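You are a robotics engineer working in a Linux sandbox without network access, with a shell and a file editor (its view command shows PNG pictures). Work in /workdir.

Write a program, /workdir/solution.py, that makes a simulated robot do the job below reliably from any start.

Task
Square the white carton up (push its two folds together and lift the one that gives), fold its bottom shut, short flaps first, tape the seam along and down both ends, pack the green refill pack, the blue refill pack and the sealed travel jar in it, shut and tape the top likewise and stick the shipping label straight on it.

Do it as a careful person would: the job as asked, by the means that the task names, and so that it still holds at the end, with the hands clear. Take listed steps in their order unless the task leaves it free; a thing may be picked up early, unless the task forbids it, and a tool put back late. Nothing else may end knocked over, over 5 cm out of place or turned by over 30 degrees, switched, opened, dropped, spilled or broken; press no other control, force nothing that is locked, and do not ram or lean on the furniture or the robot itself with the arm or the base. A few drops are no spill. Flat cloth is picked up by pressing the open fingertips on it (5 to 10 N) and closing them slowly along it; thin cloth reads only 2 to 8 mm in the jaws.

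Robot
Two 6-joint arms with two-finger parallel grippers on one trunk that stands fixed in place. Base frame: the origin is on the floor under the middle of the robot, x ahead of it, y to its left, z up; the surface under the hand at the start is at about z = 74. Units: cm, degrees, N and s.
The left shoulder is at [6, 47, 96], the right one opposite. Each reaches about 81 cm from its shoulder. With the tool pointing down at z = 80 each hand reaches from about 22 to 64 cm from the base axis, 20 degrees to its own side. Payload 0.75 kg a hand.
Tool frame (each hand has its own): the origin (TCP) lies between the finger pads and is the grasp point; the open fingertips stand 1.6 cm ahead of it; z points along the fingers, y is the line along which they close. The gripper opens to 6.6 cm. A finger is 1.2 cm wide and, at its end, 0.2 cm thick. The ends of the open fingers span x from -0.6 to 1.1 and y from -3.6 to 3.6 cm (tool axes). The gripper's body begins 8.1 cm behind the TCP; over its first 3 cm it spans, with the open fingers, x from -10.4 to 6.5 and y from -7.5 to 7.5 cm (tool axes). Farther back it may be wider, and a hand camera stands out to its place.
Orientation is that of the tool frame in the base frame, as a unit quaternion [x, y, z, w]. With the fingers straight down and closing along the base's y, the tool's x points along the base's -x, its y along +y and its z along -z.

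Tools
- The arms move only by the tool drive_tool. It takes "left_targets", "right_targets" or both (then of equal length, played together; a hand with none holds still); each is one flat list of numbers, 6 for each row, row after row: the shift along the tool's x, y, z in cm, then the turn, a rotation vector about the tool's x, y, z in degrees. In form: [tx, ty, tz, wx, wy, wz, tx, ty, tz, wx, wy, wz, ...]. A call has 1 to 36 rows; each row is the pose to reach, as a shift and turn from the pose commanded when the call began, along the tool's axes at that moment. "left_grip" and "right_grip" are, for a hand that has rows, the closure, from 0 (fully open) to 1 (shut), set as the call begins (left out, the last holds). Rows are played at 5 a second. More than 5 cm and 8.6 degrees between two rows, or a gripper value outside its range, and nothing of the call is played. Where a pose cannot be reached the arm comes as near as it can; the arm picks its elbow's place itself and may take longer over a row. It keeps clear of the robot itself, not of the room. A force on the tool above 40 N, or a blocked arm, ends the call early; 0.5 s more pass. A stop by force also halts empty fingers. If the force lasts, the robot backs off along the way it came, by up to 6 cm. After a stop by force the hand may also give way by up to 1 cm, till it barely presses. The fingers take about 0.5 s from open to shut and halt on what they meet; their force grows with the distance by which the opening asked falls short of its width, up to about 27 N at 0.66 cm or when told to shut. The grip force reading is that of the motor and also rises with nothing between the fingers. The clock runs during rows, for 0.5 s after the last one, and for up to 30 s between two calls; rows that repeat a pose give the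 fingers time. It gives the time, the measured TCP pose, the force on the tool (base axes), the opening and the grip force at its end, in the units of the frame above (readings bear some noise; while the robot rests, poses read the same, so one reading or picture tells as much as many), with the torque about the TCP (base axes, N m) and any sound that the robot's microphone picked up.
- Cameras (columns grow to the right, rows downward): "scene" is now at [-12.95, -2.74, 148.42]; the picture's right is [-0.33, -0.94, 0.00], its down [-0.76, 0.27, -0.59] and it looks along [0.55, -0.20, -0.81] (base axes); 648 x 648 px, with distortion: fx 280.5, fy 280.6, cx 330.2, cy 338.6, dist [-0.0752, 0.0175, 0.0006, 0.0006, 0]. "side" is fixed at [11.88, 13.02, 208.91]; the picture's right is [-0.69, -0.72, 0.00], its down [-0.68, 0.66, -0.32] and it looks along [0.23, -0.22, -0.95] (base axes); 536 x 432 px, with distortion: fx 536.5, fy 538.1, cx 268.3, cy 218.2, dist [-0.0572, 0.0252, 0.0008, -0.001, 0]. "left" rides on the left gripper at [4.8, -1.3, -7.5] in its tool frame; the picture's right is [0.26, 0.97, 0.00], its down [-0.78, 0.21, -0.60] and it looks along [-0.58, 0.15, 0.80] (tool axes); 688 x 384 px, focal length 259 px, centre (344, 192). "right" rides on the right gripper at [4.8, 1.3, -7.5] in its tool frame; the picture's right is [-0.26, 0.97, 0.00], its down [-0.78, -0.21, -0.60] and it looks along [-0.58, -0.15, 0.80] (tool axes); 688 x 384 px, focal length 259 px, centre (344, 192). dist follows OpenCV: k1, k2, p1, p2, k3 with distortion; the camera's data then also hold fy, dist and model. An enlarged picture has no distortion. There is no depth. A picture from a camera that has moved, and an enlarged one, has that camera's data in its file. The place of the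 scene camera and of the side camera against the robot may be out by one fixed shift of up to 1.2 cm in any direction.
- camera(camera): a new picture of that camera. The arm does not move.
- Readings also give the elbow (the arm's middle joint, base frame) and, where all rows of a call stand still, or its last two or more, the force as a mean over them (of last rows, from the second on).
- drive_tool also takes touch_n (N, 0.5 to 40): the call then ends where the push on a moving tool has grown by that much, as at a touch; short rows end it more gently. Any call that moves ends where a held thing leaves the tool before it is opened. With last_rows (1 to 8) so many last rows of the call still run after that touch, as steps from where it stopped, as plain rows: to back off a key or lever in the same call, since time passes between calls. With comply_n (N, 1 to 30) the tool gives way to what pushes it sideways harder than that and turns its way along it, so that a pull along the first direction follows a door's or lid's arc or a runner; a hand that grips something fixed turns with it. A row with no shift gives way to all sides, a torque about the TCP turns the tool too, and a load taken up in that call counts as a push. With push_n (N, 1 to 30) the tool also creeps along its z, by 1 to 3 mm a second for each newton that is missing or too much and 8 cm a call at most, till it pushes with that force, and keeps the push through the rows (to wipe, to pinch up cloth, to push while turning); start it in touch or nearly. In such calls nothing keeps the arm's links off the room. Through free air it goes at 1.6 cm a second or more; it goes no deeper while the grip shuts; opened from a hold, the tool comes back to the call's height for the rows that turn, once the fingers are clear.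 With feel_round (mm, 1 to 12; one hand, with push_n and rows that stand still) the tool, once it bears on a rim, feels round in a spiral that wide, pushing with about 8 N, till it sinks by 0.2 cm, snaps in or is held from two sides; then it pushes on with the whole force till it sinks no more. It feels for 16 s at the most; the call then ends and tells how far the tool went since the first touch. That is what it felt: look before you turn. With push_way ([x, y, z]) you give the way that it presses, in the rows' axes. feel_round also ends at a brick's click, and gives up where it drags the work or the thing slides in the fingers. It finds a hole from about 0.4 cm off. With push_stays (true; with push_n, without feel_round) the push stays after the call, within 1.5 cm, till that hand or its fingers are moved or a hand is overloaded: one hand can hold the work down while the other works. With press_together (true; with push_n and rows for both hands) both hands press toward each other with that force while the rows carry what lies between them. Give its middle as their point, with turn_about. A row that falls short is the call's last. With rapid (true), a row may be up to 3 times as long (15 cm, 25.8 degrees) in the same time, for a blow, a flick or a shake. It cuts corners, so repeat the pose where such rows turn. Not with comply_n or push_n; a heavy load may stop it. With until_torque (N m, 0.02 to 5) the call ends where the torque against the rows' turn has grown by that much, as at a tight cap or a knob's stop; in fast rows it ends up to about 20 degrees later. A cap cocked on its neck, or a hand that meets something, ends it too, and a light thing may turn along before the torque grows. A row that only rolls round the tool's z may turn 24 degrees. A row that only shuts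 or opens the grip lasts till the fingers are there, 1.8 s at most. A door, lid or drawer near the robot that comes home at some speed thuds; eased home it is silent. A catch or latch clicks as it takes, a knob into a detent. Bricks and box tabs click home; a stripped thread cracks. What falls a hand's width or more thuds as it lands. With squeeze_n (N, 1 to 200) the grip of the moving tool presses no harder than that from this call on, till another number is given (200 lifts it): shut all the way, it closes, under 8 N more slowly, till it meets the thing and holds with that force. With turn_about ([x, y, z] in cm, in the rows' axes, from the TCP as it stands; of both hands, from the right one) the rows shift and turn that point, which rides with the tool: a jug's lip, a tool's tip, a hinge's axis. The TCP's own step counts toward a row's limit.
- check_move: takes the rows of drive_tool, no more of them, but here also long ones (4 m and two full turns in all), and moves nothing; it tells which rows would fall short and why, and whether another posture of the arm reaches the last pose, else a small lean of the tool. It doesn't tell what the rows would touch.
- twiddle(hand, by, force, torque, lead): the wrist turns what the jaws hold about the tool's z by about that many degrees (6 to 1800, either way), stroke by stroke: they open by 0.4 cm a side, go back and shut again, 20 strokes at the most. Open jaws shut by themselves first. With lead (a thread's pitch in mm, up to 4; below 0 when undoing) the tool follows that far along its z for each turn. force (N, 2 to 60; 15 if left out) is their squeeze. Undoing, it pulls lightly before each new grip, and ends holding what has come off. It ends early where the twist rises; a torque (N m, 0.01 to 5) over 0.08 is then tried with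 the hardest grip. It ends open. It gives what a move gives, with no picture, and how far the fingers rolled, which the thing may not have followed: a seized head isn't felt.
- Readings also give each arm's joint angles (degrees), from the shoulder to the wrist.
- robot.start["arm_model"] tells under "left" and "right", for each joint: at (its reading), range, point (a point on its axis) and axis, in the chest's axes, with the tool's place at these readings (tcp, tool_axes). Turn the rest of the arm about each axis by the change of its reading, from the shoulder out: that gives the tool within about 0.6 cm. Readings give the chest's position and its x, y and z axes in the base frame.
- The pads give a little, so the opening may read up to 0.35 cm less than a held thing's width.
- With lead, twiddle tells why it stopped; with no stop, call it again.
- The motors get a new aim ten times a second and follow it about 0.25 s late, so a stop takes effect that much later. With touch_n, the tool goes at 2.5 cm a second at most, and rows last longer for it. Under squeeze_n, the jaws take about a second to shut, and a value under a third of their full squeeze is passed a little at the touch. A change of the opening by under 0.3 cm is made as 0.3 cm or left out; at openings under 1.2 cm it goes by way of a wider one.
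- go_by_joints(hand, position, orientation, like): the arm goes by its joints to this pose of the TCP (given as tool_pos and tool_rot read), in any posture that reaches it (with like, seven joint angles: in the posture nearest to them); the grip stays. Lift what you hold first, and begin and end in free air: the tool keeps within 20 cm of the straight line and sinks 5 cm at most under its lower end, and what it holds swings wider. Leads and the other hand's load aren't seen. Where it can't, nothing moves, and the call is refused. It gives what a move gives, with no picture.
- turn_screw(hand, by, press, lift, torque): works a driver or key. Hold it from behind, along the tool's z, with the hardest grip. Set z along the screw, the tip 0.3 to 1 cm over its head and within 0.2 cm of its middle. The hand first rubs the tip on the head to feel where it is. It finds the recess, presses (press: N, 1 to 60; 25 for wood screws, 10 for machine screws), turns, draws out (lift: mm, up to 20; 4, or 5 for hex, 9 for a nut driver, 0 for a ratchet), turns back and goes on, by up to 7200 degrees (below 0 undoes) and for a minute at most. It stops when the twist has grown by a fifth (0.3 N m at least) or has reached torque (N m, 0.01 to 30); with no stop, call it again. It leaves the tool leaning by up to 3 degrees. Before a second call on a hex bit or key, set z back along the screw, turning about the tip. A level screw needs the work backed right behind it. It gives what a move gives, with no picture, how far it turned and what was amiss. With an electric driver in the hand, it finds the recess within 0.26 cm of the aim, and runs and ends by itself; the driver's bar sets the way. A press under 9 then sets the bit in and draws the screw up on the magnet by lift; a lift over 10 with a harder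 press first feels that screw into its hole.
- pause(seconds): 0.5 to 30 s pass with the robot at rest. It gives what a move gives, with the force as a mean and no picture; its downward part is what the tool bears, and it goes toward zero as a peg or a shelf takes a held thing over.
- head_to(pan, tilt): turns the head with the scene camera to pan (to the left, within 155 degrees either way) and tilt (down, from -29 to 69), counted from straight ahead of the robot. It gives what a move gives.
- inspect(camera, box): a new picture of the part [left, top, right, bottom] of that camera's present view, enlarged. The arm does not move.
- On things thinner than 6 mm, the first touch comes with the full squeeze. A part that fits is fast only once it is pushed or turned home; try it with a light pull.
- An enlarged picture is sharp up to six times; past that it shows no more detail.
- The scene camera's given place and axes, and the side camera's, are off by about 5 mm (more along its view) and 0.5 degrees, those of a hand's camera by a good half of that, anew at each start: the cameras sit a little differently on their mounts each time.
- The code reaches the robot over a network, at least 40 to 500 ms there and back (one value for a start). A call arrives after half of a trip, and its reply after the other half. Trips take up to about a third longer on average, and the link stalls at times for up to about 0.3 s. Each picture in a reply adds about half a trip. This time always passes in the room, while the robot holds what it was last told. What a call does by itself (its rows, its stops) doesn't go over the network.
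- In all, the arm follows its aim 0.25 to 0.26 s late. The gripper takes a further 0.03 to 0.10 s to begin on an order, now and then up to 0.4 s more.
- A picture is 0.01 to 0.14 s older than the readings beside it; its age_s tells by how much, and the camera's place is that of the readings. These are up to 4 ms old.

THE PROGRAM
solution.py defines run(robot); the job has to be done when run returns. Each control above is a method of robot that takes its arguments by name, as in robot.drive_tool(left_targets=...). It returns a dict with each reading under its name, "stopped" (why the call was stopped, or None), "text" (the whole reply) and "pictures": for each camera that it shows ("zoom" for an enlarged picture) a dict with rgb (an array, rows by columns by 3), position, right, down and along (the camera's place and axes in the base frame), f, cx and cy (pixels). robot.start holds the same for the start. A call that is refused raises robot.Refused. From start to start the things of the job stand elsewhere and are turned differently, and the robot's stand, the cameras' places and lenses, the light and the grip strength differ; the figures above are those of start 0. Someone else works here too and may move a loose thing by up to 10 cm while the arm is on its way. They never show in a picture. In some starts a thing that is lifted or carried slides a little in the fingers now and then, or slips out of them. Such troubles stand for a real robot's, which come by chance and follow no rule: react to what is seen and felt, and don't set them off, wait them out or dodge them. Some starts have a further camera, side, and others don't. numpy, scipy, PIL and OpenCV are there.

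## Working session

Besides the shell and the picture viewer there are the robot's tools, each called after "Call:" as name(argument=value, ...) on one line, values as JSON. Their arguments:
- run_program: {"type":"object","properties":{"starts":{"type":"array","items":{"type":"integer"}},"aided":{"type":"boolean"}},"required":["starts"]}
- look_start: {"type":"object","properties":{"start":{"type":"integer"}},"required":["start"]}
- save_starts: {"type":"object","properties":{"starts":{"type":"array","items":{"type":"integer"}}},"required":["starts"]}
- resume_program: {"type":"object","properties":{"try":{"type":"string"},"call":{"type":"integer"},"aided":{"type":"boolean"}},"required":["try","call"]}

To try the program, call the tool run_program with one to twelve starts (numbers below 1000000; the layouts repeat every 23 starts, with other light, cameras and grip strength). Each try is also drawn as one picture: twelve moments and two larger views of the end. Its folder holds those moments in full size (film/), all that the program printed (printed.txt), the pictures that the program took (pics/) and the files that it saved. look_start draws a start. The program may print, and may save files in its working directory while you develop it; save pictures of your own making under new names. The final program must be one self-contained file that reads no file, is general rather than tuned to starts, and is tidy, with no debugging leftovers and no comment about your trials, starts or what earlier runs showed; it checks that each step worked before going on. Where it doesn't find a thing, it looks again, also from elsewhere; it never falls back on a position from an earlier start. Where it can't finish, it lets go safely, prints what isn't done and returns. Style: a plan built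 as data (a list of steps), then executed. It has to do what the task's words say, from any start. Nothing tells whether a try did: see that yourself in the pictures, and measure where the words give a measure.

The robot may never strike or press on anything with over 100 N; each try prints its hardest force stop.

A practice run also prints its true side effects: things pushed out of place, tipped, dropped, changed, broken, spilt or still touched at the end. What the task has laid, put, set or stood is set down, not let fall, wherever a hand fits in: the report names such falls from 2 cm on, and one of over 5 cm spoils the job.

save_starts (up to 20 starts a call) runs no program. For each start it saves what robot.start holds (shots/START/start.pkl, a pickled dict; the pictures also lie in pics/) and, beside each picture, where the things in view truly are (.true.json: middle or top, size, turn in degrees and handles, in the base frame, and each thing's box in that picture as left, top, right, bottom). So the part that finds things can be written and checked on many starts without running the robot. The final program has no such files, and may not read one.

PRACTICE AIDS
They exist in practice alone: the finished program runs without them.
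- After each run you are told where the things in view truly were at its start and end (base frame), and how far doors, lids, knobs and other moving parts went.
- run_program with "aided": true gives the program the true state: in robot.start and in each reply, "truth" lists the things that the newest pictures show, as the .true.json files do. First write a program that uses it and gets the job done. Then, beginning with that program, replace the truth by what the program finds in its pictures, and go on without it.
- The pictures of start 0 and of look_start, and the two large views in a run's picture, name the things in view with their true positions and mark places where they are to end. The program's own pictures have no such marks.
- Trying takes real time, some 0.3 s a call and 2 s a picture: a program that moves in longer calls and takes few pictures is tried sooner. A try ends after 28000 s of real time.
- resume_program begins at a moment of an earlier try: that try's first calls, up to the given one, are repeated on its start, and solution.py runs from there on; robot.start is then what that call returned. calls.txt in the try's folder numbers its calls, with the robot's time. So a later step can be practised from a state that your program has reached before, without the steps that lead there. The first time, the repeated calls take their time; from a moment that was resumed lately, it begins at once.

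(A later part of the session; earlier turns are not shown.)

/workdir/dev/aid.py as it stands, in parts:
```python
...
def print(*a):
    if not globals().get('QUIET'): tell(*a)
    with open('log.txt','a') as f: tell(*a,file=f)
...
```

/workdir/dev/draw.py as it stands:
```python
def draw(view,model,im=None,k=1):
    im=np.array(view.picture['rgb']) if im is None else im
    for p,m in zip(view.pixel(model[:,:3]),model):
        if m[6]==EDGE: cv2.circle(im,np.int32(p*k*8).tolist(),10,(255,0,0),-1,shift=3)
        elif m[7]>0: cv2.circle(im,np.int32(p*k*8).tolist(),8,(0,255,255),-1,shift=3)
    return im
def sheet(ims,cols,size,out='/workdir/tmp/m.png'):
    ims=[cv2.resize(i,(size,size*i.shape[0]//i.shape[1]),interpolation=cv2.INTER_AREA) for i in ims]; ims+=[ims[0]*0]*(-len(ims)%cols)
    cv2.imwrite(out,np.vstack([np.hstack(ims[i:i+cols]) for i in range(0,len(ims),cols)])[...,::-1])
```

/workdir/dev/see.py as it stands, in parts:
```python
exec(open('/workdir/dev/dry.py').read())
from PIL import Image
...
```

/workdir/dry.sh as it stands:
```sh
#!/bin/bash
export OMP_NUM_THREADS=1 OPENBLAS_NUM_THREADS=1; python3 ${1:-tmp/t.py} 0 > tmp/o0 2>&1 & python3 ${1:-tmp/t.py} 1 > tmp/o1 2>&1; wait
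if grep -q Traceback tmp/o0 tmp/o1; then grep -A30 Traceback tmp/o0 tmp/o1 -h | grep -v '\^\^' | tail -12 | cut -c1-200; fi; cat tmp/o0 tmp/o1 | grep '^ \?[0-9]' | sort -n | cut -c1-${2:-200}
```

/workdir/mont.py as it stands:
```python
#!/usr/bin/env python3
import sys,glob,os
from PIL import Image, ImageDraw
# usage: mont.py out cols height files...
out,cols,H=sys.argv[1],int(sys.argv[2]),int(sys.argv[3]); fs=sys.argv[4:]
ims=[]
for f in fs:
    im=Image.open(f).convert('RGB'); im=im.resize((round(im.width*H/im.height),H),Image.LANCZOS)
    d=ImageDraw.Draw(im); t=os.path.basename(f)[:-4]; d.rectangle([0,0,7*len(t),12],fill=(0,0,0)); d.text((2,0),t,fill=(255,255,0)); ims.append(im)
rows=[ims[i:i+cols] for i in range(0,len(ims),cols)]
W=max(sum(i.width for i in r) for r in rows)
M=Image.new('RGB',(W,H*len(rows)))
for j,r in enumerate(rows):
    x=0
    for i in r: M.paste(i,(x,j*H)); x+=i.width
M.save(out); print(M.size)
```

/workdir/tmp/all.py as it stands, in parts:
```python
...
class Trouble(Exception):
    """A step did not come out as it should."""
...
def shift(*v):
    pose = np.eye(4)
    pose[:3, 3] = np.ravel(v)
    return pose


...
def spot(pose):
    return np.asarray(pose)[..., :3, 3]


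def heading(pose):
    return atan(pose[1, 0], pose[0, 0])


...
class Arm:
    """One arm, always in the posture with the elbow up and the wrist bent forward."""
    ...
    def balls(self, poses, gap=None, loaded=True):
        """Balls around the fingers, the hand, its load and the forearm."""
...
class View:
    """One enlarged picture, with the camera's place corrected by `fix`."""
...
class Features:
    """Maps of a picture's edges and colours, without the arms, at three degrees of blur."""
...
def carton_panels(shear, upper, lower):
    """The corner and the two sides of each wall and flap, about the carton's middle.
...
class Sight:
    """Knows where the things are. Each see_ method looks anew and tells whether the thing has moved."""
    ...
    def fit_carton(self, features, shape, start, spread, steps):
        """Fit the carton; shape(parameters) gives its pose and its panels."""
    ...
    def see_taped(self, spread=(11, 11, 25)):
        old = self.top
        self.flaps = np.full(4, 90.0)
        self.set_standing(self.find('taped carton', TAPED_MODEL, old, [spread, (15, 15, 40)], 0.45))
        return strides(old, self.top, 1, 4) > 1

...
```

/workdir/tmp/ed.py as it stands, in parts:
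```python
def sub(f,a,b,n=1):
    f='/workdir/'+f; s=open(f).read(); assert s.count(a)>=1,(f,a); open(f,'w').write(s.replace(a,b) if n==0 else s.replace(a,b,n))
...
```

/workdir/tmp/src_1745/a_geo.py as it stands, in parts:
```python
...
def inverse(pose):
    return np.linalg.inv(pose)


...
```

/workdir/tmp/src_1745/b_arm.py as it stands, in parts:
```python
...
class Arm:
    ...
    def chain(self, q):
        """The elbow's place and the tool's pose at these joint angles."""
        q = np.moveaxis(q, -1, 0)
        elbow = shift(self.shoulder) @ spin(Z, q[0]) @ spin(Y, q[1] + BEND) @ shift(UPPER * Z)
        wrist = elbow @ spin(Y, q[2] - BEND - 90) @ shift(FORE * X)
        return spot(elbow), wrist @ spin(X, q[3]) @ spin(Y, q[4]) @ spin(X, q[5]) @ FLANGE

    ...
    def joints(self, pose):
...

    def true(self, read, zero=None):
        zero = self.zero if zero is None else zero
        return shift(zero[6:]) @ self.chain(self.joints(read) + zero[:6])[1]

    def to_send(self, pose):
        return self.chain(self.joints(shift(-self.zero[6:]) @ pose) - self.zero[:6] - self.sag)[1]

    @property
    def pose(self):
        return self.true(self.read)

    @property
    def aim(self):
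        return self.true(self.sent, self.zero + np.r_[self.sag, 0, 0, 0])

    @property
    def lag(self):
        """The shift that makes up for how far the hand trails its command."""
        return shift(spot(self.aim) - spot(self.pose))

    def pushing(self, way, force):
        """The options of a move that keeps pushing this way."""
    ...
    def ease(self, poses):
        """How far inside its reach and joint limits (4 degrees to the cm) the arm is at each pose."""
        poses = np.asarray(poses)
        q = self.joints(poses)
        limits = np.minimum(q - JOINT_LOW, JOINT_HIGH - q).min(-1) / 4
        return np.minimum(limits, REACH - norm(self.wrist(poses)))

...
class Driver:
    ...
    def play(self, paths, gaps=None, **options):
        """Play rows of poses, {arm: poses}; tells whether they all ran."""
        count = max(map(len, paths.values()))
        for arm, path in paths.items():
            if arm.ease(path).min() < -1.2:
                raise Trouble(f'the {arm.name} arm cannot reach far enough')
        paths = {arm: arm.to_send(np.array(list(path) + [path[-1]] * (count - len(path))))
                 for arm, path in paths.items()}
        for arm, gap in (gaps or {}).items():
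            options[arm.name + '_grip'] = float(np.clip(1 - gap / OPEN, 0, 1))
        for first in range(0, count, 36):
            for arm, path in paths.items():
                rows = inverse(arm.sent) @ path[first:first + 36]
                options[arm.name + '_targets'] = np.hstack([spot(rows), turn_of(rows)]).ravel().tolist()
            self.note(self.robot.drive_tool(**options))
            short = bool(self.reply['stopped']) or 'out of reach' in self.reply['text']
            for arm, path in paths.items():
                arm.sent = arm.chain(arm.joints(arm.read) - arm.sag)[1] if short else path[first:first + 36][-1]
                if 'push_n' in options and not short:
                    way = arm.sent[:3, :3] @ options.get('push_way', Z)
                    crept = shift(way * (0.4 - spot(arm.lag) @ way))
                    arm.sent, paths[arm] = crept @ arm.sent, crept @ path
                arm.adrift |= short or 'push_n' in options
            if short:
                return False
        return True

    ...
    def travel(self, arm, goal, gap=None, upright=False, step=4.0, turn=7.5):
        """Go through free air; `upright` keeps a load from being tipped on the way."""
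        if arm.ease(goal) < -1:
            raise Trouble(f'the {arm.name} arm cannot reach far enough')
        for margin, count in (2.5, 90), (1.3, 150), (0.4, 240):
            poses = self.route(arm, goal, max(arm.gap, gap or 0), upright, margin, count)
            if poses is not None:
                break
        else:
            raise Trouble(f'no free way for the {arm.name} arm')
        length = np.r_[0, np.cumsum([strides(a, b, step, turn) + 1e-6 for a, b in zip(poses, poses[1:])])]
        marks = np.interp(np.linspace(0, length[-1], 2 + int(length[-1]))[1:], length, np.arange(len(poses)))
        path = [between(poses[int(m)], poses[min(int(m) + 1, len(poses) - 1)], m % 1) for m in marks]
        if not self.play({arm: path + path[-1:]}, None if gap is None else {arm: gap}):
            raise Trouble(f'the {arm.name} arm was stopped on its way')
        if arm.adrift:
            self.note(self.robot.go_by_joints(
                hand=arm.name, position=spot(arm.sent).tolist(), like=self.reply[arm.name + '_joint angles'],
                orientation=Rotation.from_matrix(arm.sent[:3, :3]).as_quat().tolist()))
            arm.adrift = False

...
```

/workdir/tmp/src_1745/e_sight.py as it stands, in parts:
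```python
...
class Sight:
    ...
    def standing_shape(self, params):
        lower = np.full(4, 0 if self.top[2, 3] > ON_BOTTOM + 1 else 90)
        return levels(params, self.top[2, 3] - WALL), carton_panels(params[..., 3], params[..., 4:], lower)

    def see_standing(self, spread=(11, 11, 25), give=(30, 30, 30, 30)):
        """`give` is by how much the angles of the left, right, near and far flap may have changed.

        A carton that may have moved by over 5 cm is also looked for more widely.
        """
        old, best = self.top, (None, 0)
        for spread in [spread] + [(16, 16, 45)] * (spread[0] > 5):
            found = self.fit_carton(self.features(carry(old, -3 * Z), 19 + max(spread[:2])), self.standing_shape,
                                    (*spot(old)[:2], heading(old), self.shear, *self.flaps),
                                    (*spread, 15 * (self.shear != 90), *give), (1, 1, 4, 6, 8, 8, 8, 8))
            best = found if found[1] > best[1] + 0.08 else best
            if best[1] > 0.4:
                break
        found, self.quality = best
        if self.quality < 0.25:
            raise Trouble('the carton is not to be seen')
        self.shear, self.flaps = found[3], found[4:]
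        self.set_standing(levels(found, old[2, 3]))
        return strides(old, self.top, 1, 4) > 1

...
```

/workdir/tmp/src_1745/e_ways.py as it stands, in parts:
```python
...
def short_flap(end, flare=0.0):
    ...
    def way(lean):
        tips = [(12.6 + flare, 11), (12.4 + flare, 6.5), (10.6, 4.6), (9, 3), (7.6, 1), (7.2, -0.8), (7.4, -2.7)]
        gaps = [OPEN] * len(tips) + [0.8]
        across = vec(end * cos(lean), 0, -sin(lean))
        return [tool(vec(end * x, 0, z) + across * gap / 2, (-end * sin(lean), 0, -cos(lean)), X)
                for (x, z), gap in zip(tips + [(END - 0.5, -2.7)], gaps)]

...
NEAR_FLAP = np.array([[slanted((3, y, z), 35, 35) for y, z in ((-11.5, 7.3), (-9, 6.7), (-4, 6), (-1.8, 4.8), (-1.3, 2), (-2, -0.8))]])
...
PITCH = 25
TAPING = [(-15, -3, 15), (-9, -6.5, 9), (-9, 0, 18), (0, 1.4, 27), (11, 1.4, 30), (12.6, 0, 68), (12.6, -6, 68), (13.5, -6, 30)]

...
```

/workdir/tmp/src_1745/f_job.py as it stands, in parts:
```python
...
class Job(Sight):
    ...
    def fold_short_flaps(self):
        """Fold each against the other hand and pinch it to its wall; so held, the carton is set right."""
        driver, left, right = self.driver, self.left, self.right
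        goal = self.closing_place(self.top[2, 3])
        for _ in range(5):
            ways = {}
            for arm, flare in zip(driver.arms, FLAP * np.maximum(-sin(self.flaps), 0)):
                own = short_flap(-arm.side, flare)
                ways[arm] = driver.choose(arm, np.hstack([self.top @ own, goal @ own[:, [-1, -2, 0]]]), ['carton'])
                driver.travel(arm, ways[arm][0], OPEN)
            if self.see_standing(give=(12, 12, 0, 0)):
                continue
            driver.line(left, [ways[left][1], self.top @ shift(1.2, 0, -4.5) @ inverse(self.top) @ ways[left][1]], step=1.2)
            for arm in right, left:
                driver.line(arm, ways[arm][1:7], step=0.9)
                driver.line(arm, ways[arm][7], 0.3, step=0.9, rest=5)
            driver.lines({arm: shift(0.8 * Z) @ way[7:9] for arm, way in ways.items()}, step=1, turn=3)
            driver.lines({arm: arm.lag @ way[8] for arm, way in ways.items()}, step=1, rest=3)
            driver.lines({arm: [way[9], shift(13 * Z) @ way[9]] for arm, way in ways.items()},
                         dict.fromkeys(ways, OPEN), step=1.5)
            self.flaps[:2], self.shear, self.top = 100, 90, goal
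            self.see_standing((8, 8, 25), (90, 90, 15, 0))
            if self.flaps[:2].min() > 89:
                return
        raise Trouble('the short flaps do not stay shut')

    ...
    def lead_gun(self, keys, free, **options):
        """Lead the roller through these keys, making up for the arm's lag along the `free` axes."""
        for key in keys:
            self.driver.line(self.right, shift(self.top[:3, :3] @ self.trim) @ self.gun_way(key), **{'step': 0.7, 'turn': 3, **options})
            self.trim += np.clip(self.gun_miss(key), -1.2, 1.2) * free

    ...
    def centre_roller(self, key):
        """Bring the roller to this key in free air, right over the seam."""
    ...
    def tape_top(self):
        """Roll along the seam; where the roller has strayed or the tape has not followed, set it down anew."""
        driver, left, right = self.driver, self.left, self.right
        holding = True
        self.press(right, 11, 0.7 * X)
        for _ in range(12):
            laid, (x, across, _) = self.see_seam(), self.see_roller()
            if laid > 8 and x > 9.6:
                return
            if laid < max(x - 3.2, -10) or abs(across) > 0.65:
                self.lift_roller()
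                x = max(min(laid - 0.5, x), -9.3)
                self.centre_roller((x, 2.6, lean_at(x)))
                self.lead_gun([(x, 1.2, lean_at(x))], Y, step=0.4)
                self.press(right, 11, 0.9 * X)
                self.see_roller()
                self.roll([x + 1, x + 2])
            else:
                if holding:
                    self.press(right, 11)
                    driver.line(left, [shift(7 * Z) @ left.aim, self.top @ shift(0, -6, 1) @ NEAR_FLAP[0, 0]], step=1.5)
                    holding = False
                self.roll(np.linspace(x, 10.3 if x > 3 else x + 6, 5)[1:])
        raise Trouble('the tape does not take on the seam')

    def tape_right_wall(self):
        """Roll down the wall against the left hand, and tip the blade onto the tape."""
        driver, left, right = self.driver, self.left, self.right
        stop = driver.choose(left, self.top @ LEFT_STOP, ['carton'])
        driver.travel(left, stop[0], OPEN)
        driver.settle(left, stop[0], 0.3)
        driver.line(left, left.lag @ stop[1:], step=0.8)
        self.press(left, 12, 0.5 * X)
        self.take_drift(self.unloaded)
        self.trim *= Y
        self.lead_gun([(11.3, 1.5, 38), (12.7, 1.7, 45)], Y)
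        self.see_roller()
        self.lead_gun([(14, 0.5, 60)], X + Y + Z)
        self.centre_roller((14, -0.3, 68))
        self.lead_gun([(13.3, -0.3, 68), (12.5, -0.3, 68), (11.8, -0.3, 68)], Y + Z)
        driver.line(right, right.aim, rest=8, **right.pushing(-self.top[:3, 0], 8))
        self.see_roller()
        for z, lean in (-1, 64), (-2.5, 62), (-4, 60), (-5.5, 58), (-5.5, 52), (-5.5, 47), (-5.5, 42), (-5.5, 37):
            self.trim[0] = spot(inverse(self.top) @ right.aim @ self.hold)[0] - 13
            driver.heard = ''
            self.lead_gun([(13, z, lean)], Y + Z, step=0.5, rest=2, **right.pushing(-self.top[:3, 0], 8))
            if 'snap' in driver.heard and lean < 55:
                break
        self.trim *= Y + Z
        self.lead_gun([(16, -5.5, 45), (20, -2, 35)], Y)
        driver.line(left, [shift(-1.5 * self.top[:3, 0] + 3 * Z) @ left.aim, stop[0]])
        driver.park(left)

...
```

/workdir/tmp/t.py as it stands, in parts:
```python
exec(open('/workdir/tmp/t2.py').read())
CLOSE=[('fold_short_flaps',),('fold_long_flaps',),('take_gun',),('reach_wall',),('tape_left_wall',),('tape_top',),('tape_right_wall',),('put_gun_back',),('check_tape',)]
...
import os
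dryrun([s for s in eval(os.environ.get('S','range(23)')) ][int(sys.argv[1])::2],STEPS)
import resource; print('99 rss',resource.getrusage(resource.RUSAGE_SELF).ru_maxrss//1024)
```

View /workdir/tmp/m.png

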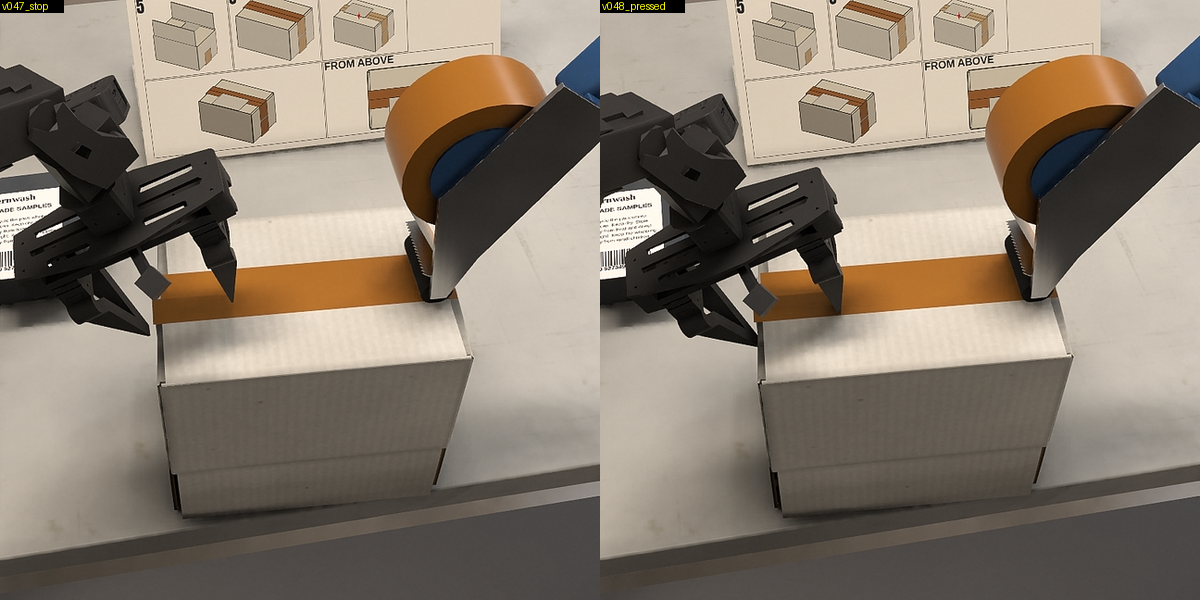

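```bash
cd /workdir; cat tmp/ed.py; cat > tmp/p.py <<'E'
exec(open('tmp/ed.py').read())
sub('src/b_arm.py','''        if arm.ease(goal) < -1:
            raise Trouble(f'the {arm.name} arm cannot reach far enough')
        for margin''','''        if arm.ease(goal) < -1:
            raise Trouble(f'the {arm.name} arm cannot reach far enough')
        if arm.adrift:
            arm.sent = arm.resting
        for margin''')
sub('src/b_arm.py','''arm.sent = arm.chain(arm.joints(arm.read) - arm.sag)[1] if short''','''arm.sent = arm.resting if short''')
sub('src/b_arm.py','''    @property
    def lag(self):''','''    @property
    def resting(self):
        """The command under which the free arm comes to rest where it is now."""
        return self.chain(self.joints(self.read) - self.sag)[1]

    @property
    def lag(self):''')
sub('src/f_job.py','''        self.lead_gun([(14, 0.5, 60)], X + Y + Z)
        self.centre_roller((14, -0.3, 68))
        self.lead_gun([(13.3, -0.3, 68), (12.5, -0.3, 68), (11.8, -0.3, 68)], Y + Z)
''','''        self.lead_gun([(14.2, 1.2, 65), (14.5, 0, 85)], X + Y + Z)
        self.see_taped((3, 3, 10))
        self.centre_roller((14.2, -1.2, 85))
        self.lead_gun([(13.3, -1.2, 85), (12.5, -1.2, 85)], Y + Z)
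''')
sub('src/f_job.py','''(-1, 64), (-2.5, 62), (-4, 60), (-5.5, 58), (-5.5, 52),''','''(-1.5, 85), (-3, 85), (-4.5, 85), (-5.5, 85), (-5.5, 70), (-5.5, 55),''')
sub('src/f_job.py','''[shift(-1.5 * self.top[:3, 0] + 3 * Z) @ left.aim, stop[0]]''','''[shift(-1.5 * self.top[:3, 0] + 5 * Z) @ left.aim, shift(4 * Z) @ stop[0]]''')
sub('src/f_job.py','''[shift(7 * Z) @ left.aim, self.top @ shift(0, -6, 1) @ NEAR_FLAP[0, 0]]''','''[shift(9 * Z) @ left.aim, self.top @ shift(0, -6, 4) @ NEAR_FLAP[0, 0]]''')
sub('src/e_ways.py','(12.6, 0, 68), (12.6, -6, 68)','(12.6, 0, 85), (12.6, -6, 85)')
E
python3 tmp/p.py; cat dev/s4.py; sed -i 's/^LOUD=.*/LOUD=()/' dev/s4.py; ./dv.sh dev/s4.py 138_start1082 11
```

```text
def sub(f,a,b,n=1):
    f='/workdir/'+f; s=open(f).read(); assert s.count(a)>=1,(f,a); open(f,'w').write(s.replace(a,b) if n==0 else s.replace(a,b,n))
def cut(f,a,b,new):
    f='/workdir/'+f; s=open(f).read(); i=s.index(a); k=s.index(b,i+1) if b else len(s); open(f,'w').write(s[:i]+new+s[k:])
CLOSE=[('fold_short_flaps',),('fold_long_flaps',),('take_gun',),('reach_wall',),('tape_left_wall',),('tape_top',),('tape_right_wall',),('put_gun_back',),('check_tape',)]
STEPS=[('survey',),('clear_goods',),('drag_flat',),('square_up',),('stand_up',),*CLOSE]
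LOUD=()
QUIET=1
138_start1082 call 289
```

Call:
resume_program(try="138_start1082", call=289, aided=true)

```text
start 1082: the program ran to its end; ended at 748 s after 49 calls; force stops 0; side effects: none; picture: runs/141_start1082/film.png
truly, at the start (base frame, cm): white carton middle [45.0, -17.5, 74.2], turned -90.0 degrees; refill pack middle [32.4, 14.5, 76.0], turned -110.0 degrees; white carton inside top [39.5, -17.5, 81.8], turned -90.0 degrees; refill pack middle [44.6, 3.4, 76.0], turned 100.0 degrees; sealed travel jar middle [43.1, 25.8, 79.1], turned 75.0 degrees; shipping label middle [55.0, 9.0, 81.5], turned -90.0 degrees; white carton left bottom flap middle [35.5, -14.0, 74.8], turned to 0.0 degrees (shut 90.0, open 0.0); white carton front bottom flap middle [35.1, -17.5, 74.2], turned to 0.0 degrees (shut 90.0, open 0.0); label feeder middle [57.6, 9.0, 77.7], turned -90.0 degrees; white carton left wall middle [45.0, -14.0, 74.8], turned to 2.0 degrees (shut 90.0, open 0.0); white carton back bottom flap middle [35.1, -32.5, 75.1], turned to 0.0 degrees (shut 90.0, open 0.0); white carton back wall middle [45.0, -32.5, 75.1], turned to 178.0 degrees (shut 90.0, open 0.0); white carton left top flap middle [54.5, -14.0, 74.8], turned to 0.0 degrees (shut 90.0, open 0.0); white carton front top flap middle [54.9, -17.5, 74.2], turned to 0.0 degrees (shut 90.0, open 0.0); white carton back top flap middle [54.9, -32.5, 75.1], turned to 0.0 degrees (shut 90.0, open 0.0)
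truly, at the end (base frame, cm): white carton middle [24.6, -13.5, 87.6], turned -89.0 degrees; refill pack middle [47.5, 37.9, 76.0], turned 0.0 degrees; white carton inside top [32.3, -13.3, 93.1], turned -89.0 degrees; refill pack middle [32.6, 37.8, 76.0], turned 0.0 degrees; sealed travel jar middle [59.6, 38.2, 79.1], turned 76.0 degrees; shipping label middle [55.0, 9.0, 81.5], turned -90.0 degrees; white carton left wall middle [32.1, -2.4, 87.6], turned to 87.4 degrees (shut 90.0, open 0.0); white carton right wall middle [32.5, -24.8, 87.6], turned to 87.4 degrees (shut 90.0, open 0.0); white carton right bottom flap middle [32.6, -21.1, 92.4], turned to 104.6 degrees (shut 90.0, open 0.0); white carton left bottom flap middle [32.0, -6.2, 92.6], turned to 100.8 degrees (shut 90.0, open 0.0); white carton back bottom flap middle [36.2, -13.9, 93.7], turned to 90.6 degrees (shut 90.0, open 0.0); white carton front bottom flap middle [28.4, -13.4, 93.7], turned to 90.6 degrees (shut 90.0, open 0.0); white carton left top flap middle [32.1, -2.4, 78.1], turned to -0.0 degrees (shut 90.0, open 0.0); white carton right top flap middle [32.5, -24.8, 78.2], turned to -0.0 degrees (shut 90.0, open 0.0); white carton back wall middle [40.0, -13.8, 87.7], turned to 92.6 degrees (shut 90.0, open 0.0); white carton front top flap middle [24.7, -13.5, 77.8], turned to 1.4 degrees (shut 90.0, open 0.0)
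truly, parts that move: white carton left bottom flap turns from 90 (shut) to 0 (open) degrees: 0 at the start, 0 to 100.9 on the way, 100.8 at the end; white carton front bottom flap turns from 90 (shut) to 0 (open) degrees: 0 at the start, 0 to 90.6 on the way, 90.6 at the end; white carton left wall turns from 90 (shut) to 0 (open) degrees: 2 at the start, 2 to 87.4 on the way, 87.4 at the end; white carton back bottom flap turns from 90 (shut) to 0 (open) degrees: 0 at the start, 0 to 90.6 on the way, 90.6 at the end; white carton back wall turns from 90 (shut) to 0 (open) degrees: 178 at the start, 92.6 to 178 on the way, 92.6 at the end; white carton left top flap turns from 90 (shut) to 0 (open) degrees: 0 at the start, 0 to 0 on the way, -0 at the end; white carton front top flap turns from 90 (shut) to 0 (open) degrees: 0 at the start, -1.4 to 1.6 on the way, 1.4 at the end; white carton back top flap turns from 90 (shut) to 0 (open) degrees: 0 at the start, -0.3 to 0 on the way, -0.3 at the end
```

```bash
cd /workdir; cut -c1-200 runs/141*/log.txt
```

```text
   v47 held q 0.87 err [-0.2  0.2  0.2] grip [-23.9   3.9  -0.2] pitch 18 off 2.7 0.7 | roller [12.3 -0.1  1.1] lean 47 tilt -0.0 yaw 0.1
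   v48 taped (32.7 -13.6 93.7 y-90) q 0.73 10.5  || box [ 0.3 -0.2 -0. ] y-0 t0 bbf=90 fbf=90
   v49 held q 0.87 err [ 0.2  0.7 -0.3] grip [-24.    3.6  -0.3] pitch 18 off -1.0 -0.5 | roller [14.6  0.1 -2.8] lean 80 tilt -0.9 yaw 0.0
   v50 held q 0.87 err [ -1.3   0.6 -16.4] grip [-24.    3.6   0.3] pitch -19 off 20.5 2.2 | roller [15.4 -0.7 15.1] lean 106 tilt 1.2 yaw 1.9
   [308 drive_tool]  ['heard: rip']
   [309 drive_tool]  ['heard: rip']
   v51 held q 0.87 err [ 0.1  0.6 -0.3] grip [-23.9   3.5  -0.2] pitch 16 off -5.9 -1.2 | roller [13.4  0.6 -3. ] lean 79 tilt 0.1 yaw 1.8
   [311 drive_tool]  ['heard: rip']
   [312 drive_tool]  ['heard: rip']
   [313 drive_tool]  ['heard: rip']
   [318 drive_tool]  ['heard: snap']
#12 tape_right_wall done: call 323 t=714 cpu 6 margin 0.8 rss 332
   v52 held q 0.86 err [-0.4  0.1 -0.1] grip [-23.8   3.6  -0.2] pitch 15 off -6.8 -2.2 | roller [20.  -0.  -0.9] lean 34 tilt -0.1 yaw 0.1
#13 put_gun_back done: call 332 t=736 cpu 3 margin 0.8 rss 332
   v53 taped (32.4 -13.3 93.7 y-89) q 0.68 10.5 
   v54 seam (32.4 -13.3 93.7 y-89) q 0.67 laid 10.5 
   v55 wall left 5.75
   v56 wall right 6.0
#14 check_tape done: call 338 t=748 cpu 3 margin 0.8 rss 332
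```

```bash
cd /workdir; for s in 1089 1095; do sed -n '/#4 /,$p' runs/138_start$s/log.txt | cut -c1-200; echo; done; sed -n '/#9 /,$p' runs/138_start1097/log.txt | cut -c1-190 | sed 's/grip.*pitch/pitch/'; python3 mont.py tmp/m.png 4 380 $(ls runs/138_start1089/v*_top.png | head -4) $(ls runs/138_start1095/v*_top.png | head -4)
```

```text
#4 square_up done: call 181 t=374 cpu 9 margin 0.9 rss 353
   v19 lying (39.4 -12.8 74.0 y-86) sh 86 q 0.64 true (39.9 -12.5 y-85) z 81.9 sh 86
   v20 lying (39.4 -12.8 74.0 y-86) sh 86 q 0.63 true (39.9 -12.5 y-85) z 81.9 sh 86
   v21 top (29.4 -3.7 93.7 y-94) sh 84 [ 0.  5. -1. -0.] q 0.53 true (29.7 -3.6 y-95) z 93.6 tilt 0 sh 85 bbf=-1 fbf=0 lbf=0 rbf=0
#5 stand_up done: call 192 t=403 cpu 7 margin 1.3 rss 353
   v22 top (29.3 -3.8 93.7 y-94) sh 84 [-0.  8. -1. -0.] q 0.52 true (29.7 -3.6 y-95) z 93.6 tilt 0 sh 85 bbf=-1 fbf=0 lbf=0 rbf=0
   [202 drive_tool] row 6 (left hand): F at 42 N (the readings are from after the stop); t []
   v23 top (29.8 -15.3 93.7 y-93) sh 90 [177. 178.  -5.  -0.] q 0.44 true (30.1 -15.4 y-89) z 93.6 tilt 0 sh 84 bbf=-1 fbf=-6 lbf=43 rbf=3
#6 fold_short_flaps done: call 204 t=440 cpu 5 margin 1.3 rss 353
   v24 top (33.9 -16.1 93.7 y-95) sh 90 [177. 178.   1.  57.] q 0.31 true (25.3 -15.4 y-94) z 93.5 tilt 2 sh 86 bbf=2 fbf=0 lbf=42 rbf=3
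   [215 drive_tool] row 5 (left hand): the arm was blocked; the commanded pose is now the  []
   [216 drive_tool] row 10 (left hand): the arm was blocked; the commanded pose is now the []
   v25 top (37.0 -17.6 93.7 y-103) sh 90 [177. 178.  -7.  57.] q 0.30 true (27.6 -15.8 y-103) z 93.9 tilt 2 sh 90 bbf=2 fbf=-2 lbf=42 rbf=3
   v26 top (33.4 -18.1 93.7 y-117) sh 90 [177. 178.  54.  57.] q 0.48 true (30.3 -15.5 y-119) z 94.1 tilt 3 sh 91 bbf=2 fbf=2 lbf=42 rbf=3
   v27 top (33.4 -18.1 93.7 y-117) sh 90 [177. 178.  88.  57.] q 0.24 true (31.4 -18.9 y-135) z 94.5 tilt 7 sh 87 bbf=1 fbf=-13 lbf=42 rbf=3
TROUBLE 6 fold_long_flaps [] Trouble('the carton is not to be seen') [('fold_long_flaps', 1668), ('see_standing', 2183), ('see_standing', 1122)] call 232
   at l tip [ 31.7 -22.7  99.8] err [-1.5 -0.7 -0.2] F [-3.7  0.  17.5] w 0.0 ease 2.0
   at r tip [ 21.6 -70.1 105.9] err [-0.  -0.1 -0.5] F [ 0.2 -1.4 -5.1] w 6.59 ease 8.3

#4 square_up done: call 151 t=308 cpu 4 margin 1.4 rss 362
   v15 lying (39.0 -3.5 74.0 y-78) sh 88 q 0.59 true (39.4 -3.3 y-78) z 81.8 sh 88
   v16 lying (39.1 -3.5 74.0 y-78) sh 88 q 0.58 true (39.4 -3.3 y-78) z 81.8 sh 88
   v17 top (29.3 -12.2 93.7 y-89) sh 84 [ 5. -1. -1. -1.] q 0.53 true (29.6 -12.0 y-88) z 93.6 tilt 0 sh 84 bbf=-1 fbf=0 lbf=0 rbf=0
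#5 stand_up done: call 162 t=337 cpu 8 margin 1.3 rss 362
   v18 top (29.3 -12.2 93.7 y-89) sh 85 [ 5.  2. -1. -1.] q 0.56 true (29.6 -12.0 y-88) z 93.6 tilt 0 sh 84 bbf=-1 fbf=0 lbf=0 rbf=0
   [171 drive_tool] row 4 (right hand): the held thing left the tool; the commanded pose i []
   v19 top (30.0 -12.4 93.7 y-90) sh 90 [182. 176.  -2.  -1.] q 0.51 true (30.4 -12.2 y-89) z 93.6 tilt 0 sh 89 bbf=-1 fbf=-1 lbf=72 rbf=0
#6 fold_short_flaps done: call 174 t=374 cpu 4 margin 1.3 rss 362
   v20 top (31.8 -12.3 93.7 y-94) sh 90 [182. 176.  24.  72.] q 0.38 true (25.6 -12.1 y-93) z 93.5 tilt 1 sh 88 bbf=3 fbf=3 lbf=72 rbf=0
   [185 drive_tool] row 14 (left hand): the arm was blocked; the commanded pose is now the []
   [186 drive_tool] row 10 (left hand): the arm was blocked; the commanded pose is now the []
   v21 top (33.9 -14.5 93.7 y-96) sh 90 [182. 176.  70.  72.] q 0.39 true (28.1 -14.1 y-96) z 93.8 tilt 1 sh 91 bbf=5 fbf=6 lbf=72 rbf=0
   [188 drive_tool] row 8 (left hand): the arm was blocked (hand on something outside); th []
   [189 drive_tool] row 16 (left hand): the arm was blocked (hand on something outside); t []
   v22 top (33.9 -14.5 93.7 y-96) sh 90 [182. 176.  88.  72.] q 0.09 true (32.5 -27.6 y-126) z 93.6 tilt 0 sh 88 bbf=3 fbf=1 lbf=72
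TROUBLE 6 fold_long_flaps [] Trouble('the carton is not to be seen') [('fold_long_flaps', 1668), ('see_standing', 2183), ('see_standing', 1122)] call 194
   at l tip [ 23.6 -21.1  94.7] err [ 0.5  0.1 -2.1] F [-0.2 -2.5  3. ] w 0.0 ease 2.8
   at r tip [ 21.8 -70.2 106.3] err [ 0.2 -0.2 -0.1] F [ 5.1 -8.1  4. ] w 6.57 ease 8.4

#9 reach_wall done: call 226 t=527 cpu 3 margin 0.8 rss 358
   v28 held q 0.82 err [ 0.3  0.5 -0.1] pitch 9 off 6.1 0.5 | roller [-12.3  -0.8  -6. ] lean 14 tilt -1.0 yaw -2.3
   [234 drive_tool]  ['heard: rip']
   v29 held q 0.85 err [ 0.1  0.5 -0.1] pitch 9 off 5.6 1.0 | roller [-12.   -0.3  -5.2] lean 14 tilt -0.8 yaw -2.8
   v30 held q 0.85 err [ 0.2  0.1 -0.2] pitch 8 off 5.6 0.5 | roller [-11.9  -0.6  -4.8] lean 15 tilt -1.0 yaw -2.3
   [238 drive_tool]  ['heard: rip']
   v31 held q 0.82 err [ 0.3  0.2 -0.1] pitch 9 off 5.8 1.0 | roller [-11.8  -0.   -1.9] lean 19 tilt -1.0 yaw -3.6
   [240 drive_tool]  ['heard: rip']
   [241 drive_tool]  ['heard: rip']
   v32 held q 0.81 err [ 0.3  0.5 -0.3] pitch 8 off 4.8 0.7 | roller [-10.1   0.9   1.3] lean 23 tilt 1.0 yaw -2.1
   v33 held q 0.85 err [ 0.3  0.5 -0.3] pitch 5 off 0.4 1.0 | roller [-8.3  1.1  1.4] lean 19 tilt 4.1 yaw -1.5
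#10 tape_left_wall done: call 245 t=556 cpu 6 margin 0.8 rss 361
   v34 seam (32.1 -13.2 93.7 y-90) q 0.56 laid -8.5  || box [ 0.1  0.1 -0. ] y1 t0 bbf=91 fbf=89
   v35 held q 0.83 err [ 0.3  0.7 -1. ] pitch 4 off 0.1 -0.5 | roller [-7.9  2.   1.4] lean 21 tilt 5.9 yaw 2.2
   v36 held q 0.81 err [ 0.3  1.1 -1.3] pitch -3 off 0.0 -0.7 | roller [-9.5  2.1  3.2] lean 21 tilt 11.0 yaw 3.1
TROUBLE 10 tape_top [] Trouble('the right arm cannot reach far enough') [('line', 315), ('lines', 312), ('play', 2154), ('play', 282)] call 252
   at l tip [ 34.3 -17.5  94.2] err [ 0.4 -0.6  0.4] F [ 0.1  1.4 17.3] w 0.0 ease 2.4
   at r tip [ 29.7  -8.1 118.7] err [-0.1 -0.1 -1.4] F [ -8.8 -11.3 -17. ] w 2.17 ease 2.1
(1520, 760)
```

View /workdir/tmp/m.png

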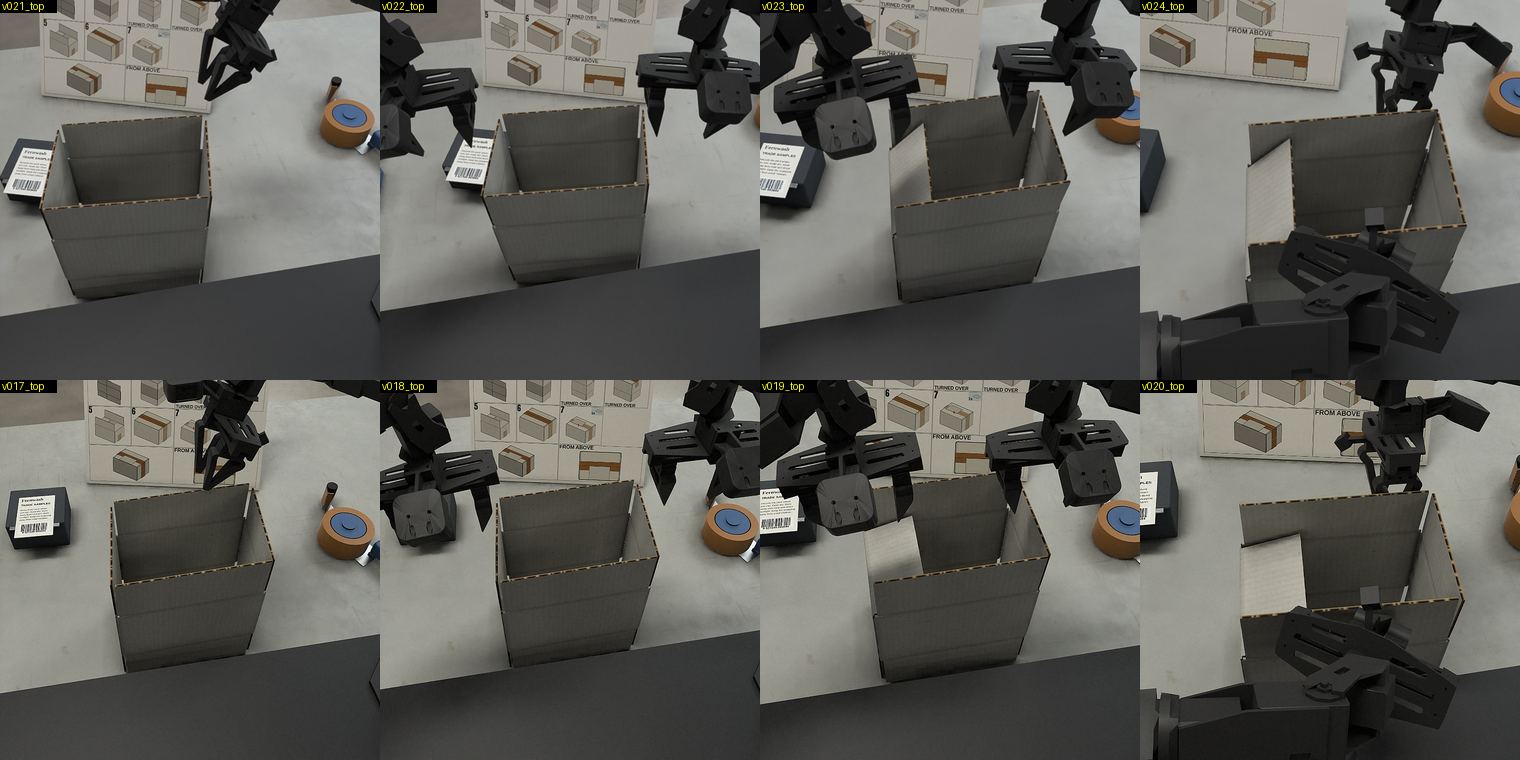

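```bash
cd /workdir; cat dev/see.py; cat > tmp/t4.py <<'E'
exec(open('dev/dry.py').read())
import re
from PIL import Image
part=int(sys.argv[1]); k=0
for log in sorted(glob.glob('runs/13[0-8]*/log.txt')):
    L=open(log).read().split('\n')
    for a,b in zip(L,L[1:]):
        if 'fold_short_flaps done' in b and ' top ' in a:
            k+=1
            if k%2!=part: continue
            n=int(re.search(r'v(\d+)',a).group(1)); base=log[:-7]+'v%03d_top'%n; m=pickle.load(open(base+'.pkl','rb'))
            j=Sight.__new__(Sight); j.__dict__.update(m['state']); v=View(dict(m['pic'],rgb=np.array(Image.open(base+'.png'))),m['fix'])
            arms=[]
            for nm,pose,gap,load in m['arms']: A=Arm(nm); A.gap=gap; arms.append(A.balls(pose,loaded=False))
            f=Features(v,spot(j.top),np.concatenate(arms),j.white); out=''
            for st,gv in ((100,90),(55,60),):
                found,q=j.fit_carton(f,j.standing_shape,(*spot(j.top)[:2],heading(j.top),90,st,st,*j.flaps[2:]),(8,8,25,0,gv,gv,15,0),(1,1,4,6,8,8,8,8))
                out+=' | %s q%.2f'%(found[4:6].round(),q)
            print('%2d'%k,log[5:18],out,a[a.index('lbf') if 'lbf' in a else -10:],flush=True)
E
./dry.sh tmp/t4.py
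```

```text
exec(open('/workdir/dev/dry.py').read())
from PIL import Image
def view(run,k):
    f=glob.glob('/workdir/runs/%s*/v%03d*.pkl'%(run,k))[0]; m=pickle.load(open(f,'rb')); v=View(dict(m['pic'],rgb=np.array(Image.open(f[:-3]+'png'))),m['fix']); v.meta=m; v.state=m['state']
    v.balls=[]
    for n,p,g,l in m['arms']: a=Arm(n); a.gap=g; a.load=l; v.balls.append(a.balls(p))
    v.balls=np.concatenate(v.balls); return v
 1 131_start1035  | [110. 114.] q0.63 | [111. 115.] q0.63 lbf=116 rbf=116
 2 131_start1036  | [180.  94.] q0.51 | [95. 95.] q0.56 lbf=101 rbf=104
 3 131_start1038  | [167.  97.] q0.52 | [101.  98.] q0.56 lbf=103 rbf=104
 4 131_start1040  | [180.  99.] q0.55 | [ 98. 108.] q0.62 lbf=100 rbf=104
 5 131_start1041  | [111. 113.] q0.56 | [110. 115.] q0.55 lbf=116 rbf=116
 6 131_start1044  | [110. 114.] q0.57 | [111. 119.] q0.59 lbf=110 rbf=110
 7 131_start1046  | [104. 103.] q0.68 | [106. 103.] q0.65 lbf=102 rbf=104
 8 131_start1055  | [180. 181.] q0.49 | [90.  0.] q0.55 lbf=75 rbf=1
 9 131_start1056  | [101.  99.] q0.64 | [100. 111.] q0.63 lbf=104 rbf=104
10 132_start1058  | [106. 107.] q0.56 | [106. 104.] q0.57 lbf=111 rbf=112
11 132_start1059  | [ 96. 114.] q0.65 | [ 97. 108.] q0.64 lbf=101 rbf=104
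12 132_start1060  | [114. 109.] q0.56 | [113. 120.] q0.57 lbf=116 rbf=116
13 132_start1060  | [97. 98.] q0.63 | [93. 84.] q0.58 =97 rtf=98
14 132_start1061  | [109. 103.] q0.53 | [109. 102.] q0.52 lbf=111 rbf=111
15 132_start1062  | [110. 123.] q0.64 | [109. 121.] q0.64 lbf=115 rbf=115
16 132_start1063  | [111. 117.] q0.58 | [111. 119.] q0.60 lbf=114 rbf=115
17 132_start1063  | [ 91. 100.] q0.62 | [95. 99.] q0.61 =96 rtf=99
18 132_start1064  | [110. 110.] q0.50 | [110. 109.] q0.51 lbf=114 rbf=114
19 132_start1065  | [107. 123.] q0.61 | [109. 121.] q0.61 lbf=115 rbf=115
20 132_start1067  | [110. 116.] q0.51 | [108. 117.] q0.52 lbf=115 rbf=115
21 132_start1067  | [96. 93.] q0.49 | [82. 93.] q0.48 =97 rtf=97
22 138_start1081  | [109. 108.] q0.59 | [109. 108.] q0.59 lbf=112 rbf=112
23 138_start1082  | [110. 113.] q0.62 | [111. 118.] q0.62 lbf=116 rbf=116
24 138_start1085  | [179. 117.] q0.49 | [110. 119.] q0.54 lbf=113 rbf=113
25 138_start1087  | [ 97. 111.] q0.67 | [102. 103.] q0.68 lbf=102 rbf=104
26 138_start1088  | [ 97. 103.] q0.64 | [100. 106.] q0.64 lbf=96 rbf=104
27 138_start1089  | [177. 179.] q0.46 | [49.  2.] q0.52 lbf=43 rbf=3
28 138_start1093  | [ 93. 102.] q0.55 | [  4. 101.] q0.47 lbf=97 rbf=104
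29 138_start1095  | [181. 177.] q0.52 | [80. -2.] q0.60 lbf=72 rbf=0
30 138_start1096  | [107. 122.] q0.64 | [106. 123.] q0.65 lbf=113 rbf=113
31 138_start1097  | [97. 99.] q0.64 | [ 99. 102.] q0.65 lbf=101 rbf=104
```

```bash
cd /workdir; cat > tmp/p.py <<'E'
exec(open('tmp/ed.py').read())
sub('src/e_sight.py','carton_panels(params[..., 3], params[..., 4:], lower)','carton_panels(params[..., 3], np.minimum(params[..., 4:], 120), lower)')
sub('src/e_sight.py','self.shear, self.flaps = found[3], found[4:]','self.shear, self.flaps = found[3], np.minimum(found[4:], 120)')
sub('src/f_job.py','(8, 8, 25), (90, 90, 15, 0)','(8, 8, 25), (105, 105, 15, 0)')
sub('src/e_ways.py','[(12.6 + flare, 11), (12.4 + flare, 6.5), (10.6, 4.6)','[(13.4 + flare, 11), (13.3 + flare, 6), (10.6, 4.6)')
sub('src/f_job.py','self.top @ shift(1.2, 0, -4.5) @ inverse(self.top)','self.top @ shift(1.7, 0, -4) @ inverse(self.top)')
sub('tmp/t4.py','((100,90),(55,60),)','((100,105),)')
E
python3 tmp/p.py; ./dry.sh tmp/t4.py; grep -n "def \|^class " src/a_geo.py src/c_eye.py | cut -c1-150
```

```text
 1 131_start1035  | [110. 113.] q0.63 lbf=116 rbf=116
 2 131_start1036  | [95. 96.] q0.57 lbf=101 rbf=104
 3 131_start1038  | [100.  98.] q0.55 lbf=103 rbf=104
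 4 131_start1040  | [99. 99.] q0.64 lbf=100 rbf=104
 5 131_start1041  | [111. 113.] q0.56 lbf=116 rbf=116
 6 131_start1044  | [107. 112.] q0.56 lbf=110 rbf=110
 7 131_start1046  | [108. 104.] q0.64 lbf=102 rbf=104
 8 131_start1055  | [91.  0.] q0.54 lbf=75 rbf=1
 9 131_start1056  | [99. 98.] q0.64 lbf=104 rbf=104
10 132_start1058  | [105. 108.] q0.56 lbf=111 rbf=112
11 132_start1059  | [ 97. 107.] q0.64 lbf=101 rbf=104
12 132_start1060  | [113. 118.] q0.58 lbf=116 rbf=116
13 132_start1060  | [98. 98.] q0.62 =97 rtf=98
14 132_start1061  | [109. 102.] q0.52 lbf=111 rbf=111
15 132_start1062  | [110. 169.] q0.64 lbf=115 rbf=115
16 132_start1063  | [111. 118.] q0.59 lbf=114 rbf=115
17 132_start1063  | [95. 99.] q0.62 =96 rtf=99
18 132_start1064  | [110. 109.] q0.51 lbf=114 rbf=114
19 132_start1065  | [109. 169.] q0.61 lbf=115 rbf=115
20 132_start1067  | [107. 120.] q0.52 lbf=115 rbf=115
21 132_start1067  | [96. 92.] q0.47 =97 rtf=97
22 138_start1081  | [108. 115.] q0.61 lbf=112 rbf=112
23 138_start1082  | [111. 113.] q0.61 lbf=116 rbf=116
24 138_start1085  | [109. 115.] q0.55 lbf=113 rbf=113
25 138_start1087  | [102. 104.] q0.66 lbf=102 rbf=104
26 138_start1088  | [ 98. 108.] q0.63 lbf=96 rbf=104
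27 138_start1089  | [49.  1.] q0.49 lbf=43 rbf=3
28 138_start1093  | [ 91. 101.] q0.56 lbf=97 rbf=104
29 138_start1095  | [81. -2.] q0.59 lbf=72 rbf=0
30 138_start1096  | [106. 120.] q0.63 lbf=113 rbf=113
31 138_start1097  | [99. 99.] q0.64 lbf=101 rbf=104
src/a_geo.py:18:class Trouble(Exception):
src/a_geo.py:24:def vec(*values):
src/a_geo.py:28:def unit(v):
src/a_geo.py:32:def norm(v):
src/a_geo.py:36:def cos(angle):
src/a_geo.py:40:def sin(angle):
src/a_geo.py:44:def atan(y, x):
src/a_geo.py:48:def wrap(angle, period=360):
src/a_geo.py:52:def shift(*v):
src/a_geo.py:58:def spin(axis, angle, at=None):
src/a_geo.py:67:def screw(move, turn):
src/a_geo.py:74:def frame(point, z, y):
src/a_geo.py:82:def level(x, y, z, yaw):
src/a_geo.py:86:def spot(pose):
src/a_geo.py:90:def heading(pose):
src/a_geo.py:94:def inverse(pose):
src/a_geo.py:98:def carry(pose, points):
src/a_geo.py:103:def turn_of(pose):
src/a_geo.py:107:def between(a, b, share):
src/a_geo.py:111:def strides(a, b, step, turn):
src/a_geo.py:116:def corners(half):
src/a_geo.py:120:def box_gap(box, balls):
src/c_eye.py:6:class View:
src/c_eye.py:9:    def __init__(self, picture, fix):
src/c_eye.py:16:    def rgb(self):
src/c_eye.py:20:    def grey(self):
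src/c_eye.py:23:    def mend(self, fix):
src/c_eye.py:28:    def pixel(self, points):
src/c_eye.py:32:    def scale(self, point):
src/c_eye.py:36:    def ground(self, pixels, z):
src/c_eye.py:42:    def at(self, pixels, image=None):
src/c_eye.py:50:    def hidden(self, points, balls):
src/c_eye.py:58:class Eye:
src/c_eye.py:59:    def __init__(self, robot):
src/c_eye.py:65:    def look(self, point, half):
src/c_eye.py:73:    def look_from(self, arm):
src/c_eye.py:79:    def mend(self, fix):
src/c_eye.py:84:def finger_end(pose, gap, side):
src/c_eye.py:88:def find_finger(view, end, radius):
src/c_eye.py:110:class Calibration:
src/c_eye.py:115:    def __init__(self, driver, eye):
src/c_eye.py:121:    def zero(errors, arm):
src/c_eye.py:124:    def tips(self, errors, view, arm, reads, gap):
src/c_eye.py:129:    def misses(self, errors):
src/c_eye.py:133:    def solve(self):
src/c_eye.py:134:        def residuals(errors):
src/c_eye.py:143:    def poses(self, arm, backdrop, count):
src/c_eye.py:173:    def sight(self, arm):
```

```bash
cd /workdir; for f in $(grep -l 'left the tool\|thud' runs/*/log.txt runs/*/printed.txt 2>/dev/null | sed 's/\/[a-z]*.txt//' | sort -u); do l=$f/log.txt; [ -f $l ] || l=$f/printed.txt; echo "$f: $(grep -A60 -m1 'left the tool\|thud' $l | grep -m2 'left the tool\|thud\|^#\|TROUBLE' | cut -c1-75 | tr '\n' ' ')"; done | tail -40; grep -l 'moved' runs/1[2-9]*/log.txt | wc -l; grep -h 'moved' runs/1[2-9]*/log.txt | head -20
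```

```text
runs/130_start1002:    [90 drive_tool]  ['heard: thud, thud'] TROUBLE 1 clear_goods [] Trouble('the jar is not to be seen') [('move_item' 
runs/132_start1063:    [540 drive_tool]  ['heard: thud'] TROUBLE 29 stick_label [] Trouble('the taped carton is not to be seen') [(' 
runs/138_start1095:    [171 drive_tool] row 4 (right hand): the held thing left the tool; the c #6 fold_short_flaps done: call 174 t=374 cpu 4 margin 1.3 rss 362 
6
TROUBLE 1 clear_goods [] Trouble('the goods could not be moved out of the way') [('clear_goods', 1395)] call 121
   moved jar (32.2 16.7 79.1 y0) (32.8 14.6 79.1 y0)
   moved jar (32.6 14.0 79.1 y0) (33.2 13.1 79.1 y0)
   moved green pack (28.6 16.8 76.0 y-0) (36.5 18.6 76.0 y-1)
   moved jar (50.9 15.5 79.1 y0) (56.7 15.0 79.1 y0)
TROUBLE 1 clear_goods [] Trouble('the goods could not be moved out of the way') [('clear_goods', 1410)] call 201
   moved blue pack (45.1 11.4 76.0 y70) (37.8 9.8 76.0 y96)
   moved jar (37.5 30.2 79.1 y0) (30.6 23.1 79.1 y0)
```

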